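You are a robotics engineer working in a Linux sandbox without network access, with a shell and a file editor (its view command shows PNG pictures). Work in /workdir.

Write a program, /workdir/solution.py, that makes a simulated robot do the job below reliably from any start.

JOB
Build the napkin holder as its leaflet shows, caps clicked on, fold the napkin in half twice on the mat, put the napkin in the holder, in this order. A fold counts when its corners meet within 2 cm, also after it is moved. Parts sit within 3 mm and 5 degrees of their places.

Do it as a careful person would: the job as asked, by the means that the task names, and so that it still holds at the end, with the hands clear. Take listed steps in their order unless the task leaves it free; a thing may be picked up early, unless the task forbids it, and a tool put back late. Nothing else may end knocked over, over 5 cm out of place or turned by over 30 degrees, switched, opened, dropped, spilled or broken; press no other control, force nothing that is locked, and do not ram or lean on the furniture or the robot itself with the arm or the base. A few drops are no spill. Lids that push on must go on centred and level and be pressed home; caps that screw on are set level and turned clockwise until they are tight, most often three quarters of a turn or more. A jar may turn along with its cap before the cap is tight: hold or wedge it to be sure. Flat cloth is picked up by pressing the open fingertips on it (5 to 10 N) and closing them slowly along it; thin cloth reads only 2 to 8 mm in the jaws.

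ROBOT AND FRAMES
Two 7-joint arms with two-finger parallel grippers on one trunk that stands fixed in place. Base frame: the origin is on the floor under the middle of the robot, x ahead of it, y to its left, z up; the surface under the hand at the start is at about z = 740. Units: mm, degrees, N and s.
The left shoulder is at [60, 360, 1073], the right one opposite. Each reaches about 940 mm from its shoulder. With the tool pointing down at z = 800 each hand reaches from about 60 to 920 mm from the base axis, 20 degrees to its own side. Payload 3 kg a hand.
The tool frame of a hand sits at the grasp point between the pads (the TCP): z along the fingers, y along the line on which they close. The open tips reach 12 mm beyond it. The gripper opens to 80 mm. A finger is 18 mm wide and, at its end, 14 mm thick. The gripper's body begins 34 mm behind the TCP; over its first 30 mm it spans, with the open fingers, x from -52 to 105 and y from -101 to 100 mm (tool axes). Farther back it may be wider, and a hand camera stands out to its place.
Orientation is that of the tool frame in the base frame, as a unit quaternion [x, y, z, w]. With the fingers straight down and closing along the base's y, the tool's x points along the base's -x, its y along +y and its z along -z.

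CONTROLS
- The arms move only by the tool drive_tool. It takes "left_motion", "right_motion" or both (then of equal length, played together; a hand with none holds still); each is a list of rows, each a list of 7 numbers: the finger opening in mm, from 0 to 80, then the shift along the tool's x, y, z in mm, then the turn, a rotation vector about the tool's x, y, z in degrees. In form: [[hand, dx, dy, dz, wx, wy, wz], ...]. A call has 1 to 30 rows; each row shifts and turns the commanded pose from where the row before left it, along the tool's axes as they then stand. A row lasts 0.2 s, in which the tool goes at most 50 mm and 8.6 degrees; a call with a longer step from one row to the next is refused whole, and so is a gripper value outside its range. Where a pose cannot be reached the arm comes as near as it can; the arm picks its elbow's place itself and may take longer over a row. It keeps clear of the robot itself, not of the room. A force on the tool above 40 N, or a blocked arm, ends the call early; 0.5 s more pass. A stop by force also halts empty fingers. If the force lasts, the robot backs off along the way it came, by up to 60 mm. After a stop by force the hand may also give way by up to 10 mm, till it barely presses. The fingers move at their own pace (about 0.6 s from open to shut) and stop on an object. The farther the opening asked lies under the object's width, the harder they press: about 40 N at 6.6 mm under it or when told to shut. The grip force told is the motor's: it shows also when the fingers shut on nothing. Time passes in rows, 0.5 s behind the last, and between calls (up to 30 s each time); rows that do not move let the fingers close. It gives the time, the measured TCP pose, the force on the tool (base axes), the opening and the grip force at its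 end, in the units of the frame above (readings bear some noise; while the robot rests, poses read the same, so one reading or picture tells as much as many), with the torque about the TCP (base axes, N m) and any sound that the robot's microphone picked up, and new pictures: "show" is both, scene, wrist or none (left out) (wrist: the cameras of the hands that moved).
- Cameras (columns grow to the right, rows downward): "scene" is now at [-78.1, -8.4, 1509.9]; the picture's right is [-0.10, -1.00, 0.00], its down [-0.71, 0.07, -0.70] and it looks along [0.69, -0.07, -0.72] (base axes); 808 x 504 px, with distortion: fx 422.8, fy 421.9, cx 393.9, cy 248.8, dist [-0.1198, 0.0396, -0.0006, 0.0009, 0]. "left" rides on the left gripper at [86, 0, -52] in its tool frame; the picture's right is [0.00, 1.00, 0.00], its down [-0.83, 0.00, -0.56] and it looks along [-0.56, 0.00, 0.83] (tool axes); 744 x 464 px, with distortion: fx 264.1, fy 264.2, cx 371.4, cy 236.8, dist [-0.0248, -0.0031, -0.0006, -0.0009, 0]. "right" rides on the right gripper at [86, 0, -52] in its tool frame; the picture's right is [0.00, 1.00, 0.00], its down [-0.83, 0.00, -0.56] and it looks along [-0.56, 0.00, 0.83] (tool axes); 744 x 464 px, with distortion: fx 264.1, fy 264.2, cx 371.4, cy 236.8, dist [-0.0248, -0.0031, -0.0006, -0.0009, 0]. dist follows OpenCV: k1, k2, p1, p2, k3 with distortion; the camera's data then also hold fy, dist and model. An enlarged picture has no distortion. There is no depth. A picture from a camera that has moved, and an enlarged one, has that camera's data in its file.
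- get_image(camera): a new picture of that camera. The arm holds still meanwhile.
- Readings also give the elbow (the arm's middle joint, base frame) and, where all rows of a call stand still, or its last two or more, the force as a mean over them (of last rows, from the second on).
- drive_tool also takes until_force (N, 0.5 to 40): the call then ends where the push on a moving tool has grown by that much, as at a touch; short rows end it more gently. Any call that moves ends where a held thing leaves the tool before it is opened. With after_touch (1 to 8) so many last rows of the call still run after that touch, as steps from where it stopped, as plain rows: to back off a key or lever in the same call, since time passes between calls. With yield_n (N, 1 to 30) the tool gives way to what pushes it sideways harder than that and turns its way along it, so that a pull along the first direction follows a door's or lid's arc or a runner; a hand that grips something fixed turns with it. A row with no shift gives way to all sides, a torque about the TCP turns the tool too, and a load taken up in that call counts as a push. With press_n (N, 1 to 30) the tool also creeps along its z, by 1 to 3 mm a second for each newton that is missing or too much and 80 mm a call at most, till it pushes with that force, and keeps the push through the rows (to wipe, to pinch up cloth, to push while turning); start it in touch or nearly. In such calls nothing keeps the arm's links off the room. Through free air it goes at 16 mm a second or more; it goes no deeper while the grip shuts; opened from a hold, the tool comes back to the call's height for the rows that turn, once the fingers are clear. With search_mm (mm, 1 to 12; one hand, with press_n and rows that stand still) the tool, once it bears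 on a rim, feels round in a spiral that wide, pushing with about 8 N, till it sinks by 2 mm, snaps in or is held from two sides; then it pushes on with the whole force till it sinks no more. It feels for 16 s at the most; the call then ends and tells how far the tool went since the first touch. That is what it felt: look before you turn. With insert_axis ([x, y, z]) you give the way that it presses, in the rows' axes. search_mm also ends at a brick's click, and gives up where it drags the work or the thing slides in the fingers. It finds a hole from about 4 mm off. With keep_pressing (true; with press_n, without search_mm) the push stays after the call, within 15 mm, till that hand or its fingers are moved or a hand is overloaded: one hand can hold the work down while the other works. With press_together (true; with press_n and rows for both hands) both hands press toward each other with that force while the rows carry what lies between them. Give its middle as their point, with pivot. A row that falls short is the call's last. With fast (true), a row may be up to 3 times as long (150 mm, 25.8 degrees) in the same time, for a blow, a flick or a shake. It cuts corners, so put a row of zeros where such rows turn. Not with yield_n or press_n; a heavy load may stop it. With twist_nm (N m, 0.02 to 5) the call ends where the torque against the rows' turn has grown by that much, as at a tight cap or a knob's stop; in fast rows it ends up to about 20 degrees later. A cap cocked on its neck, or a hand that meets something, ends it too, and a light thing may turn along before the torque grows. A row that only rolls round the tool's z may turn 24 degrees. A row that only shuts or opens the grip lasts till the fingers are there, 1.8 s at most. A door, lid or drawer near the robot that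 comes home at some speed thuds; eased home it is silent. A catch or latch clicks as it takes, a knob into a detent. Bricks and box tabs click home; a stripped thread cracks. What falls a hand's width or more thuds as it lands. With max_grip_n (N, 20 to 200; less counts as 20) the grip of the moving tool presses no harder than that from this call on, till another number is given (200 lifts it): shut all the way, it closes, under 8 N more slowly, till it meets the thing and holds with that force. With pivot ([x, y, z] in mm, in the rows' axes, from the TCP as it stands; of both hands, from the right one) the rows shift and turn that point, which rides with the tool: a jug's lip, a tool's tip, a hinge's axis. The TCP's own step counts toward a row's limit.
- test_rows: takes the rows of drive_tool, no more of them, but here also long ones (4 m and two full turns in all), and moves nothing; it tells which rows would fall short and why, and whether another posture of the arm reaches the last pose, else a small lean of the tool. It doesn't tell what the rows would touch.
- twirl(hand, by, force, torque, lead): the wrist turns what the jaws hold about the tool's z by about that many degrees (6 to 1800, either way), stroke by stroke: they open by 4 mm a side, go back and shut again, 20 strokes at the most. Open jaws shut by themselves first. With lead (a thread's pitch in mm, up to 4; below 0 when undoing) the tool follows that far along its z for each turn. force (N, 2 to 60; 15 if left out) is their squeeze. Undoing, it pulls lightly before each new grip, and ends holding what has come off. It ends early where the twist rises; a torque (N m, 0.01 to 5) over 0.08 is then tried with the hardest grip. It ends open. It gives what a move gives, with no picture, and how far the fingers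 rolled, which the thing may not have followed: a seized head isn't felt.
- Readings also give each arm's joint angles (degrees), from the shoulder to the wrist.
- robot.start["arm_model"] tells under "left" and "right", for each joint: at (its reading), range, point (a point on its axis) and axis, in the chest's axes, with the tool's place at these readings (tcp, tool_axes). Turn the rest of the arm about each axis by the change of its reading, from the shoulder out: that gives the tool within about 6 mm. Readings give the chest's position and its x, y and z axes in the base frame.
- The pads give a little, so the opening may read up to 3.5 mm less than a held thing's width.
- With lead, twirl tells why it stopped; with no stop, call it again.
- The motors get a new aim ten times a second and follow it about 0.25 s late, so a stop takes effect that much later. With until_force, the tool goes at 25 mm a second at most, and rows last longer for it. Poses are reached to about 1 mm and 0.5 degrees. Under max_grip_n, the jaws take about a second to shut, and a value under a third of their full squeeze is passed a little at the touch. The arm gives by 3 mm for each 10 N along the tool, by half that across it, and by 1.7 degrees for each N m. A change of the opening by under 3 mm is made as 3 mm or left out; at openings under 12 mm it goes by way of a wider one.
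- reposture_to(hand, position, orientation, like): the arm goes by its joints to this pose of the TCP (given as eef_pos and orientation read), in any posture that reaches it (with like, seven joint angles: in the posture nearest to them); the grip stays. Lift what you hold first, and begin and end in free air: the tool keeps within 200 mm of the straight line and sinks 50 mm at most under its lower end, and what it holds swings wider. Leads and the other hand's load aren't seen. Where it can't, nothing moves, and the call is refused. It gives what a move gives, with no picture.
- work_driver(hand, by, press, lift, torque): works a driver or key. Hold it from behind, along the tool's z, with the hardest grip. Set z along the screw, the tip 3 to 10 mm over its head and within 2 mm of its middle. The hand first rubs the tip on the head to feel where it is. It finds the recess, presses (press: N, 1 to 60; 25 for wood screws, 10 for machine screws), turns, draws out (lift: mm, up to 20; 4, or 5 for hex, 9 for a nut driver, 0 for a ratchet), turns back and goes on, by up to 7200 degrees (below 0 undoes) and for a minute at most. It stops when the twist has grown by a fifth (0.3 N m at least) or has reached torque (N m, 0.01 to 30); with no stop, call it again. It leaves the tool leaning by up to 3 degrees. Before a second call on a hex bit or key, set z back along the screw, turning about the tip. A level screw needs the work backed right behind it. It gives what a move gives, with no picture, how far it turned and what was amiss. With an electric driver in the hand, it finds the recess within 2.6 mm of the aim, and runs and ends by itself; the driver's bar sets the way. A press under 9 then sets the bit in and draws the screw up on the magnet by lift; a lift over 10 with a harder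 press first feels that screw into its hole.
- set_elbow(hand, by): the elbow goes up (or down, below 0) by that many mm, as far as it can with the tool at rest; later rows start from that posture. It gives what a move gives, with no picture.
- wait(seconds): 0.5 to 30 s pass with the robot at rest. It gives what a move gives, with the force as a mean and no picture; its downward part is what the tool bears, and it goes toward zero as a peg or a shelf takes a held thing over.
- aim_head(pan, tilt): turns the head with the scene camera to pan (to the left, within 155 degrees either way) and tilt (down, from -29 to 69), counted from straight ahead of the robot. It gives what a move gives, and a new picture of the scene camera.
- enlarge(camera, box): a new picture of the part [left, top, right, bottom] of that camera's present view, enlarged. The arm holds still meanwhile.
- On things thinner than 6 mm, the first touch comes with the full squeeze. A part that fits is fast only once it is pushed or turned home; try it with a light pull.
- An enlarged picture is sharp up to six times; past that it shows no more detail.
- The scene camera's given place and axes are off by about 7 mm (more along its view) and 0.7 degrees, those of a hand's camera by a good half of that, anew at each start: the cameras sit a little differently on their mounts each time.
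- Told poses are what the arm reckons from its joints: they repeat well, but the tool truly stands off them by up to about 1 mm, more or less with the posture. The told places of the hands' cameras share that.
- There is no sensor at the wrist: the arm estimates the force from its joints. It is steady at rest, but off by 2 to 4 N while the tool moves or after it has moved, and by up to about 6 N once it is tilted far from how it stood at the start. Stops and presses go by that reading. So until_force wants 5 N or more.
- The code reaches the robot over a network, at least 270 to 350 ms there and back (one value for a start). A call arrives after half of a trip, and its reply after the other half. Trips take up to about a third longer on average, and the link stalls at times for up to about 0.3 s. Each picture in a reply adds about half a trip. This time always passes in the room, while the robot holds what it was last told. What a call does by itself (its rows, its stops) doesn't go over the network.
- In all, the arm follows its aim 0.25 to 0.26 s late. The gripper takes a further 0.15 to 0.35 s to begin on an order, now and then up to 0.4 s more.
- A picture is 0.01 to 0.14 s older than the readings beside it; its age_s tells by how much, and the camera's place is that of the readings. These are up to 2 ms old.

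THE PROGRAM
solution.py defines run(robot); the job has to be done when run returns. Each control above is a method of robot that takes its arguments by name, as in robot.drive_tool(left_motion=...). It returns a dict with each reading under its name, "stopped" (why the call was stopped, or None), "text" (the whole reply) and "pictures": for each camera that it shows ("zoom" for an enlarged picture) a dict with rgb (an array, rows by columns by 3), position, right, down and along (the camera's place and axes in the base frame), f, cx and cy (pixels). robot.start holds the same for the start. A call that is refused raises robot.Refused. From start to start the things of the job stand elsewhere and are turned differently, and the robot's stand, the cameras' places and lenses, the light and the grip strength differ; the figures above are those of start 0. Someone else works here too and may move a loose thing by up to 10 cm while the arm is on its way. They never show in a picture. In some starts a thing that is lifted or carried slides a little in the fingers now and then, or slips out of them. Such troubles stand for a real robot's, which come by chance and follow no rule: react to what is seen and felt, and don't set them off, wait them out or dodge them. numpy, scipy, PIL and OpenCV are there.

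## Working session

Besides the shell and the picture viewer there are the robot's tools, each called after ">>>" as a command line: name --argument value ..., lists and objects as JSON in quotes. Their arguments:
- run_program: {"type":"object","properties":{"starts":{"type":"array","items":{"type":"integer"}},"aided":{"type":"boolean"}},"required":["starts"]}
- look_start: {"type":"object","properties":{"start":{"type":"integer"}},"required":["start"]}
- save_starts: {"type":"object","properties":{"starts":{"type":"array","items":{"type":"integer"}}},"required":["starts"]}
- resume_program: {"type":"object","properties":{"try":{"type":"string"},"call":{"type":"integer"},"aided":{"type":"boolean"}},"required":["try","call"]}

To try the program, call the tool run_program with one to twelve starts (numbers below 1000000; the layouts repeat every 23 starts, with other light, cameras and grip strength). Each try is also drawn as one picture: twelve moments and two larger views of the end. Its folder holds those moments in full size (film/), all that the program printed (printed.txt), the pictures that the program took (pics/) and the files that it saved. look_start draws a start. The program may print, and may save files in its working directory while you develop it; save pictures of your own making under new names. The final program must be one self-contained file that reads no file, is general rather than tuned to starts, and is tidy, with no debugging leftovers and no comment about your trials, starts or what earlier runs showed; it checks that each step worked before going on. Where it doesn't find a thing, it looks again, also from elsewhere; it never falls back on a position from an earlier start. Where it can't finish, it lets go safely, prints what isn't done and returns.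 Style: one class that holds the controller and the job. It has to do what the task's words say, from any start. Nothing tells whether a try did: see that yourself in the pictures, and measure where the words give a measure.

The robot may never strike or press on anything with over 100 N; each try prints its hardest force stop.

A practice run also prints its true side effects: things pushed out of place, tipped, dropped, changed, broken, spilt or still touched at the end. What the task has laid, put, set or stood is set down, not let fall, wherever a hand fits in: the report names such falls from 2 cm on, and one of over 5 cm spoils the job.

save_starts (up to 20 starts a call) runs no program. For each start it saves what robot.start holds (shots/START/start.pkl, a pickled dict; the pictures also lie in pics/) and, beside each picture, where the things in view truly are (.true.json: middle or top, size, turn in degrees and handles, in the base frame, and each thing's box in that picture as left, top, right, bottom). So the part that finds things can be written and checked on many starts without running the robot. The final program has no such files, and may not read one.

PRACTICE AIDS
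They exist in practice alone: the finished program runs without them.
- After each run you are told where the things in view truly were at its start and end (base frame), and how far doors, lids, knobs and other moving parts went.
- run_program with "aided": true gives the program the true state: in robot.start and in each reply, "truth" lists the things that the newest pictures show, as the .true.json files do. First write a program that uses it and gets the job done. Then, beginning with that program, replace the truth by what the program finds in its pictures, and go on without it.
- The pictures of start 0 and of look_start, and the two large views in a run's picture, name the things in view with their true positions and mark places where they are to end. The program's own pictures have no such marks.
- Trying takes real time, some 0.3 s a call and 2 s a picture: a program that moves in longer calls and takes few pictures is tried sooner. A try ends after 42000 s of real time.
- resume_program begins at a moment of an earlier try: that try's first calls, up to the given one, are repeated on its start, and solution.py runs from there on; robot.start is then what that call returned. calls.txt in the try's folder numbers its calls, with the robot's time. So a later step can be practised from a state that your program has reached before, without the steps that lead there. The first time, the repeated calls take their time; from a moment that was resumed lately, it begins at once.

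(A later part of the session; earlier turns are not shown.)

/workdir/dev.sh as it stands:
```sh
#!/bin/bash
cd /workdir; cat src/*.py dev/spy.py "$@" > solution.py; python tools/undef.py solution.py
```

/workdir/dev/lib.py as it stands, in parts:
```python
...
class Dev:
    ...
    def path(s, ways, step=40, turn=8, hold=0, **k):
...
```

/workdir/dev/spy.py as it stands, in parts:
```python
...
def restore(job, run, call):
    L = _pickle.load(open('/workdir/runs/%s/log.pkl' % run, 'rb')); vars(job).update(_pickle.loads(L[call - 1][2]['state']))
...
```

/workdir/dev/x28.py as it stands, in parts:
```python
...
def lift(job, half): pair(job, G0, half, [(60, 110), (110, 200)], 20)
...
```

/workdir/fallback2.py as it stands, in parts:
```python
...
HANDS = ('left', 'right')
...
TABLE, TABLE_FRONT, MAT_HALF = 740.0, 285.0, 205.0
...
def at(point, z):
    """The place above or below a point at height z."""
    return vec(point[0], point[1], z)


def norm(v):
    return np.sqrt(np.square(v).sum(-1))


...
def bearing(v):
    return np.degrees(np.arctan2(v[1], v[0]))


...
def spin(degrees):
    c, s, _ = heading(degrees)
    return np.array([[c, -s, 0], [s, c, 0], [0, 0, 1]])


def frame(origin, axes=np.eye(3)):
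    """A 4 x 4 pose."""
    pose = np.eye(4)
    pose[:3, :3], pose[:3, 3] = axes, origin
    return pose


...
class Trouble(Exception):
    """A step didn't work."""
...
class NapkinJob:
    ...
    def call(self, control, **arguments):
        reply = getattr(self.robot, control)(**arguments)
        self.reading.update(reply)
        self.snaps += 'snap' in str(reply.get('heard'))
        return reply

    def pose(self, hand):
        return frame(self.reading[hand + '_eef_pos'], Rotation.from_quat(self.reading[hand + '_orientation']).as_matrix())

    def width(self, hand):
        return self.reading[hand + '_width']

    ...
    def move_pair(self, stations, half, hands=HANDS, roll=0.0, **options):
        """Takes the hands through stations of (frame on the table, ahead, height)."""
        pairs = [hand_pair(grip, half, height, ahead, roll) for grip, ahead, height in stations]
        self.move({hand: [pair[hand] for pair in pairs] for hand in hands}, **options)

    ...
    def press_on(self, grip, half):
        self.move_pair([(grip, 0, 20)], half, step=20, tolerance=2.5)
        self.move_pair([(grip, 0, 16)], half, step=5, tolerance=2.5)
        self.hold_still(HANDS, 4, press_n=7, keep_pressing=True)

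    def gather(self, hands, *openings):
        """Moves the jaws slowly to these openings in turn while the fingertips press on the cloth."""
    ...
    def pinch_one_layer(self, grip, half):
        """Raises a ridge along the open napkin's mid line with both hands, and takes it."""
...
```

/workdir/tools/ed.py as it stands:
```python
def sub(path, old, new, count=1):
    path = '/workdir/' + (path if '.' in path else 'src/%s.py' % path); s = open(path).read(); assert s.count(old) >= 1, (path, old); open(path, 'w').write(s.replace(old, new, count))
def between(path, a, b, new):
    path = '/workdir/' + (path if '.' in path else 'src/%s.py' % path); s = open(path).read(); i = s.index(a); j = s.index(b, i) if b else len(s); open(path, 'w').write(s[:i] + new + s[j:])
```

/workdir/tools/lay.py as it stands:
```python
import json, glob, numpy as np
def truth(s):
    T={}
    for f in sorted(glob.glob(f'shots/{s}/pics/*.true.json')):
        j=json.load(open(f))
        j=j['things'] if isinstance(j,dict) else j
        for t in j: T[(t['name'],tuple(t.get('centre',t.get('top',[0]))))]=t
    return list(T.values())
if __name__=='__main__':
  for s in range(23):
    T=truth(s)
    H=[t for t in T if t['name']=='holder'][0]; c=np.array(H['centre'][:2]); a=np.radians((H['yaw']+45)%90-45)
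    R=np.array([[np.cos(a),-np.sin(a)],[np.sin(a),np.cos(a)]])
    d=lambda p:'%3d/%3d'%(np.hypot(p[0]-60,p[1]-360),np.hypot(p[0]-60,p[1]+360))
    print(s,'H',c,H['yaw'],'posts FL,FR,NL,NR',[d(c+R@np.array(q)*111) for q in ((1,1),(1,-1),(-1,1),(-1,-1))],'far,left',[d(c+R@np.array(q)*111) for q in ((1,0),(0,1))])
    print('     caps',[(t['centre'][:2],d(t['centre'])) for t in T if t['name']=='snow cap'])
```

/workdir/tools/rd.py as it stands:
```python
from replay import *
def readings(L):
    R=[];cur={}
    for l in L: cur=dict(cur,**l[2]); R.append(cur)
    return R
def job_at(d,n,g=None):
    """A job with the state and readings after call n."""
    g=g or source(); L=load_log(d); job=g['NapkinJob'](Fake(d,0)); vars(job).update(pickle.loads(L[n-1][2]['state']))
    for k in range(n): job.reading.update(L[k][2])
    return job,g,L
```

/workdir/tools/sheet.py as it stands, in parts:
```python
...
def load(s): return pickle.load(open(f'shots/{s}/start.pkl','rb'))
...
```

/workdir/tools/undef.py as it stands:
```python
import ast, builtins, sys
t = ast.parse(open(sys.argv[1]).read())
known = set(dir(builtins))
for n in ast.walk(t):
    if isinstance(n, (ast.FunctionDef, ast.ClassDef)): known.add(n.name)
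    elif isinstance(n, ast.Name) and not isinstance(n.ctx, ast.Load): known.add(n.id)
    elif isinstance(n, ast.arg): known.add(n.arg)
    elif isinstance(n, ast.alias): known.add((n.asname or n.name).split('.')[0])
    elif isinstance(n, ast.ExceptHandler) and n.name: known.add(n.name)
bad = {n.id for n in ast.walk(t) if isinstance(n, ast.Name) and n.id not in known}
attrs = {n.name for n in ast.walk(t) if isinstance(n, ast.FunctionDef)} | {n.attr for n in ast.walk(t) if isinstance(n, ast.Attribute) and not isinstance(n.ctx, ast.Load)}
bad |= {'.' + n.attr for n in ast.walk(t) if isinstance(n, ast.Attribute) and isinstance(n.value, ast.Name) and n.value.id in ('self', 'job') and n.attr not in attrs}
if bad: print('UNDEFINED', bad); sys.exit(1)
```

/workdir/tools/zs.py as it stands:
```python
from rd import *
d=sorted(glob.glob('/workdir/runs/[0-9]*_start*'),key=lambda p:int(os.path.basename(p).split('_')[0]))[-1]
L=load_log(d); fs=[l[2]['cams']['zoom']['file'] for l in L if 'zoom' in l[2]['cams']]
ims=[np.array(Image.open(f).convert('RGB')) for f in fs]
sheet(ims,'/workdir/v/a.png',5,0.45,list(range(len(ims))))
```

View /workdir/runs/261_start501/film.png

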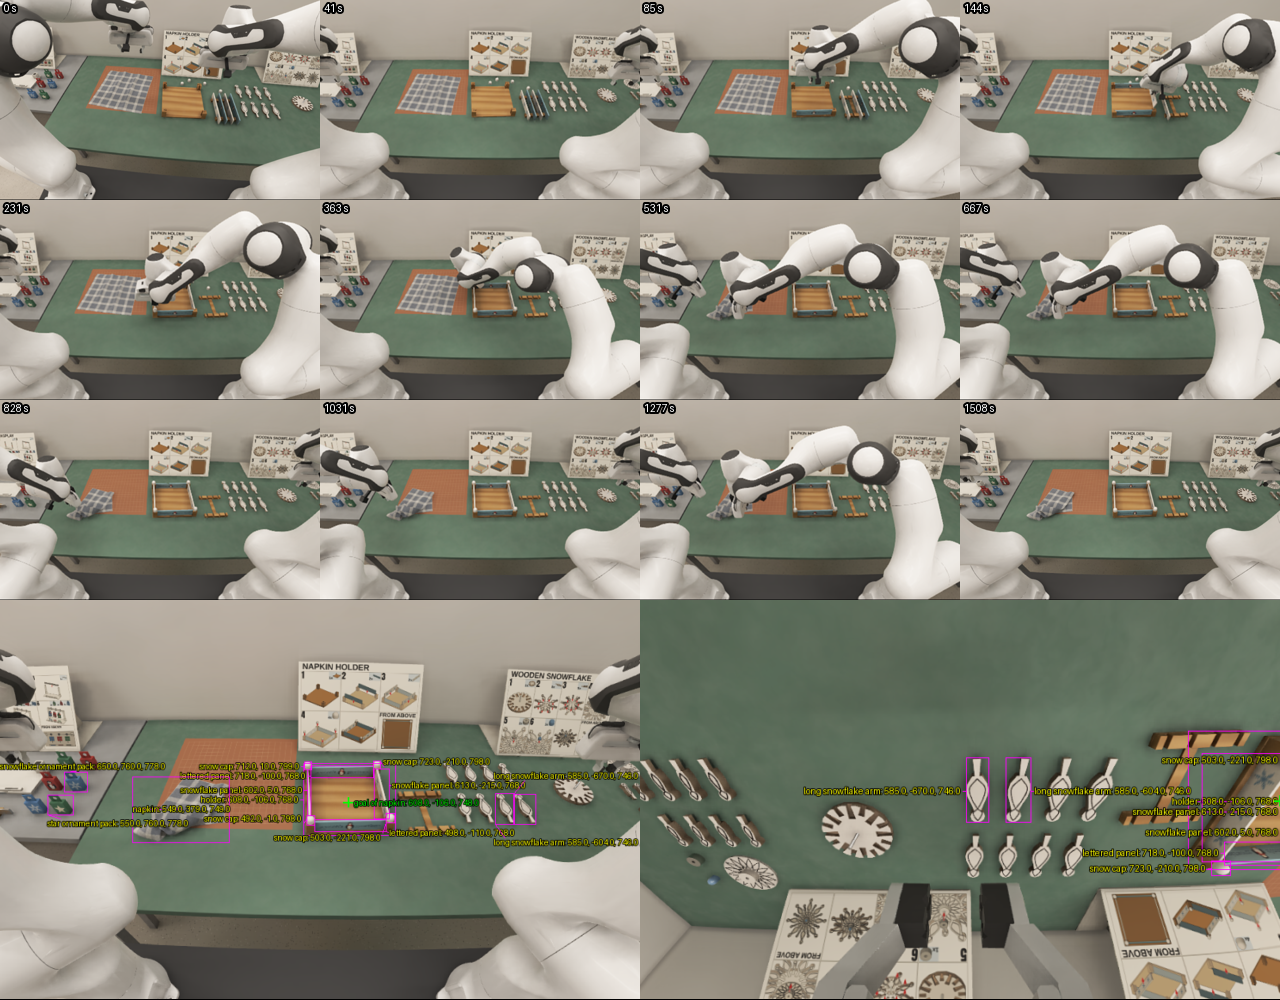

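```bash
cd /workdir/tools; cat > t40.py <<'E'
from rd import *
import collections,re
rows=[]
for d in sorted(glob.glob('/workdir/runs/2[3-9]*_start*')+glob.glob('/workdir/runs/3[0-9][0-9]_start*')):
    if not os.path.exists(d+'/log.pkl'): continue
    L=pickle.load(open(d+'/log.pkl','rb')); dragged=False
    for i,l in enumerate(L):
        if 'drag' in l[3] or 'drag2' in l[3]: dragged=True
        if 'pinch_one_layer' in l[3] and 'gather' in l[3] and l[1]['left_motion'][-1][0]==0 and i+1<len(L):
            r,q=l[2],L[i+1][2]; s=int(d.split('start')[-1])
            rows.append((os.path.basename(d),i+1,s%23,dragged,r['left_width'],r['right_width'],q['left_width'],q['right_width'],r['left_finger_force'],r['right_finger_force']))
print(len(rows),'undragged',sum(not r[3] for r in rows), collections.Counter(r[2] for r in rows if not r[3]))
print(sorted(collections.Counter(w for r in rows for w in r[4:6]).items()))
for r in rows:
    if min(r[4:8])<1.9 or max(r[4:6])>3.3: print(*r)
E
python3 t40.py
```

```text
106 undragged 21 Counter({18: 11, 5: 6, 2: 4})
[(0.0, 5), (1.5, 1), (1.7, 2), (1.9, 18), (2.0, 43), (2.1, 36), (2.2, 46), (2.3, 33), (2.4, 14), (2.5, 9), (2.6, 2), (2.9, 1), (3.1, 1), (3.4, 1)]
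240_start363 228 18 False 2.0 0.0 50.1 50.1 41.2 32.2
240_start363 246 18 False 1.7 2.0 1.7 2.0 40.9 41.3
242_start363 33 18 False 2.0 0.0 49.8 49.6 41.2 32.0
242_start363 52 18 False 1.7 2.0 1.7 2.0 41.8 41.1
243_start478 210 18 False 2.1 0.0 49.8 50.0 30.9 24.3
244_start475 49 15 True 2.5 3.4 2.5 2.2 5.1 4.3
245_start478 35 18 False 2.1 0.0 49.6 50.0 30.6 24.5
253_start2019 34 18 False 2.2 0.0 49.7 50.2 22.1 17.2
261_start501 205 18 False 2.3 1.5 2.3 0.0 10.1 0.1
```

```bash
cd /workdir; cat > dev/u6.py <<'E'
def main(job):
    restore(job, '261_start501', 203); job.grip = dict.fromkeys(HANDS, 50.0)
    l, r = (job.pose(h)[:3, 3] for h in HANDS); grip = frame(at((l + r) / 2, TABLE), spin(bearing(l - r) - 90)); half = norm(l - r) / 2
    W = lambda: '/'.join('%.1f f%.0f' % (job.width(h), job.reading[h + '_finger_force']) for h in HANDS)
    def shot():
        for h in HANDS: job.call('enlarge', camera=h, box=[232, 235, 512, 415])
    shot(); job.gather(HANDS, 38); shot(); job.gather(HANDS, 26); shot(); job.gather(HANDS, 0); shot(); print(W())
    job.move_pair([(grip, 0, 36)], half, step=8); shot(); print(W())
E
./dev.sh dev/u6.py dev/lay.py
```

```text
(no output)
```

>>> resume_program --try "runs/261_start501" --call 203 --aided true

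```text
start 501: the program ran to its end; ended at 421 s after 15 calls; force stops 0; side effects: plaid napkin is still touched; picture: runs/262_start501/film.png
truly, at the start (base frame, mm): holder middle [610.0, -100.0, 768.0], turned -88.0 degrees; snowflake panel middle [564.0, -292.0, 764.0], turned 3.0 degrees; lettered panel middle [566.0, -328.0, 764.0], turned 3.0 degrees; snowflake panel middle [568.0, -364.0, 764.0], turned 3.0 degrees; lettered panel middle [569.0, -400.0, 764.0], turned 3.0 degrees; snow cap middle [768.0, -100.0, 750.0], turned -75.0 degrees; snow cap middle [806.0, -149.0, 750.0], turned -164.0 degrees; snow cap middle [722.0, -350.0, 750.0], turned -90.0 degrees; snow cap middle [786.0, -252.0, 750.0], turned -52.0 degrees; napkin middle [680.0, 280.0, 741.0], its own corners [[533.0, 466.0, 741.0], [493.0, 135.0, 741.0], [828.0, 101.0, 741.0], [865.0, 418.0, 741.0]], 98% lying open; mat top [710.0, 260.0, 740.0], turned 90.0 degrees; holder top [610.0, -100.0, 748.0], turned 92.0 degrees; panel rest middle [567.0, -346.0, 748.0], turned -87.0 degrees; long snowflake arm middle [585.0, -472.0, 746.0], turned -3.0 degrees; long snowflake arm middle [585.0, -538.0, 746.0], turned 1.0 degrees; long snowflake arm middle [735.0, -472.0, 746.0], turned 3.0 degrees
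truly, at the end (base frame, mm): holder middle [608.0, -106.0, 768.0], turned -87.0 degrees; snowflake panel middle [602.0, 5.0, 768.0], turned 3.0 degrees; lettered panel middle [498.0, -110.0, 768.0], turned 93.0 degrees; snowflake panel middle [613.0, -215.0, 768.0], turned 3.0 degrees; lettered panel middle [718.0, -100.0, 768.0], turned 93.0 degrees; snow cap middle [492.0, -1.0, 798.0], turned -34.0 degrees; snow cap middle [712.0, 10.0, 799.0], turned 147.0 degrees; snow cap middle [723.0, -210.0, 798.0], turned -80.0 degrees; snow cap middle [503.0, -221.0, 798.0], turned -42.0 degrees; napkin middle [691.0, 283.0, 743.0], its own corners [[553.0, 463.0, 741.0], [516.0, 126.0, 741.0], [850.0, 114.0, 741.0], [839.0, 444.0, 741.0]], 92% lying open; mat top [710.0, 260.0, 740.0], turned 90.0 degrees; holder top [608.0, -106.0, 748.0], turned 93.0 degrees; snowflake ornament pack middle [650.0, 760.0, 778.0], turned -84.0 degrees; penguin ornament pack middle [750.0, 760.0, 778.0], turned -87.0 degrees; star ornament pack middle [550.0, 760.0, 778.0], turned -90.0 degrees; napkin holder leaflet middle [944.0, -165.0, 873.0], turned -90.0 degrees
2.5 f4/0.0 f32
2.5 f4/0.0 f32
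calls 15 time 420
```

```bash
cd /workdir/tools; sed -i 's/^sheet(ims,/if len(sys.argv)>1: ims=ims[::2]+ims[1::2]\nsheet(ims,/' zs.py; python3 zs.py 2
```

```text
(no output)
```

View /workdir/v/a.png

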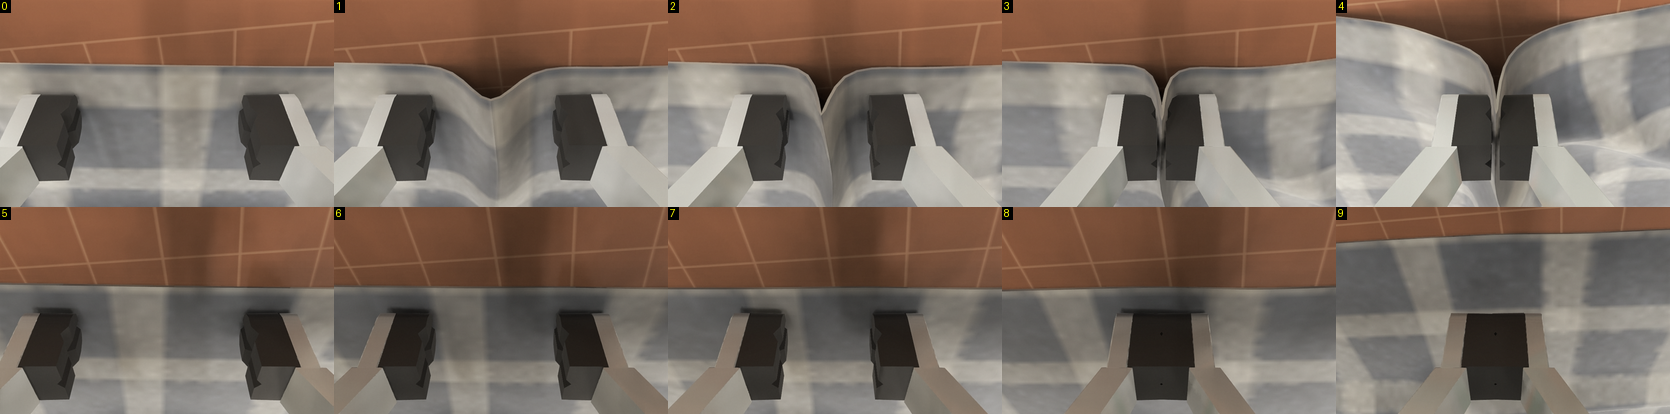

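```bash
cd /workdir/tools; python3 - <<'E'
from ed import *
between('34_napkin','    def pinch_one_layer','    def pinch_two_layers','''    def pinch_one_layer(self, grip, half):
        """Raises a ridge along the open napkin's mid line with both hands, takes it and tries the hold by a short lift."""
        self.press_on(grip, half)
        self.gather(HANDS, 26, 0)
        if min(map(self.width, HANDS)) > 1:
            self.move_pair([(grip, 0, 45)], half, step=8)
            if all(map(self.holds_cloth, HANDS)):
                return grip, half
            self.press_on(grip, half)
        self.gather(HANDS, 50)
        self.misses += 1
        raise Trouble("the jaws don't hold the napkin")

''')
E
cd ..; for s in 511 503 504; do grep -B6 -A1 "missed the part" runs/261_start$s/spy.txt | cut -c1-150; echo; done
```

```text
#119 pick>travel  l [815.3, 43.2, 835.8] w34.4 F[-1, -1, 0]
#120 fit_cap>pick camera=left
#121 fit_cap>pick  l [816.1, 42.7, 822.1] w34.4 F[1, 0, 1]
#122 fit_cap>pick until_force=9 l [815.9, 41.3, 756.6] w34.4 F[1, -1, 0]
#123 take>set_grip  l [816.0, 41.5, 756.8] w0.0 F[1, -1, 1]
#124 take>set_grip  l [816.0, 41.5, 756.8] w33.9 F[1, -1, 1]
#124    TROUBLE the jaws missed the part
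#125 free_hands>rise  l [816.1, 40.7, 899.8] w33.9 F[0, 0, 0]

#159 pick>travel  r [756.8, -128.8, 835.3] w33.9 F[2, 0, 1]
#160 fit_cap>pick camera=right
#161 fit_cap>pick  r [755.3, -128.9, 821.0] w33.9 F[1, 0, 1]
#162 fit_cap>pick until_force=9 r [755.5, -129.7, 754.9] w33.9 F[1, 0, 1]
#163 take>set_grip  r [755.6, -129.8, 755.0] w0.0 F[1, 0, 1]
#164 take>set_grip  r [755.6, -129.8, 755.0] w33.9 F[1, 1, 1]
#164    TROUBLE the jaws missed the part
#165 free_hands>rise  r [755.9, -129.4, 900.0] w33.9 F[1, 0, -1]

#149 pick>travel  r [762.9, -139.5, 836.4] w34.1 F[-1, -2, 2]
#150 fit_cap>pick camera=right
#151 fit_cap>pick  r [762.2, -139.7, 821.2] w34.1 F[-1, -1, 0]
#152 fit_cap>pick until_force=9 r [762.2, -140.7, 753.7] w34.1 F[-1, 0, 2]
#153 take>set_grip  r [762.2, -140.7, 753.8] w0.0 F[1, 0, 2]
#154 take>set_grip  r [762.2, -140.7, 753.8] w34.1 F[1, 0, 2]
#154    TROUBLE the jaws missed the part
#155 free_hands>rise  r [762.3, -140.9, 899.2] w34.1 F[0, -1, 1]
```

```bash
cd /workdir; ./dev.sh
```

```text
UNDEFINED {'main'}
```

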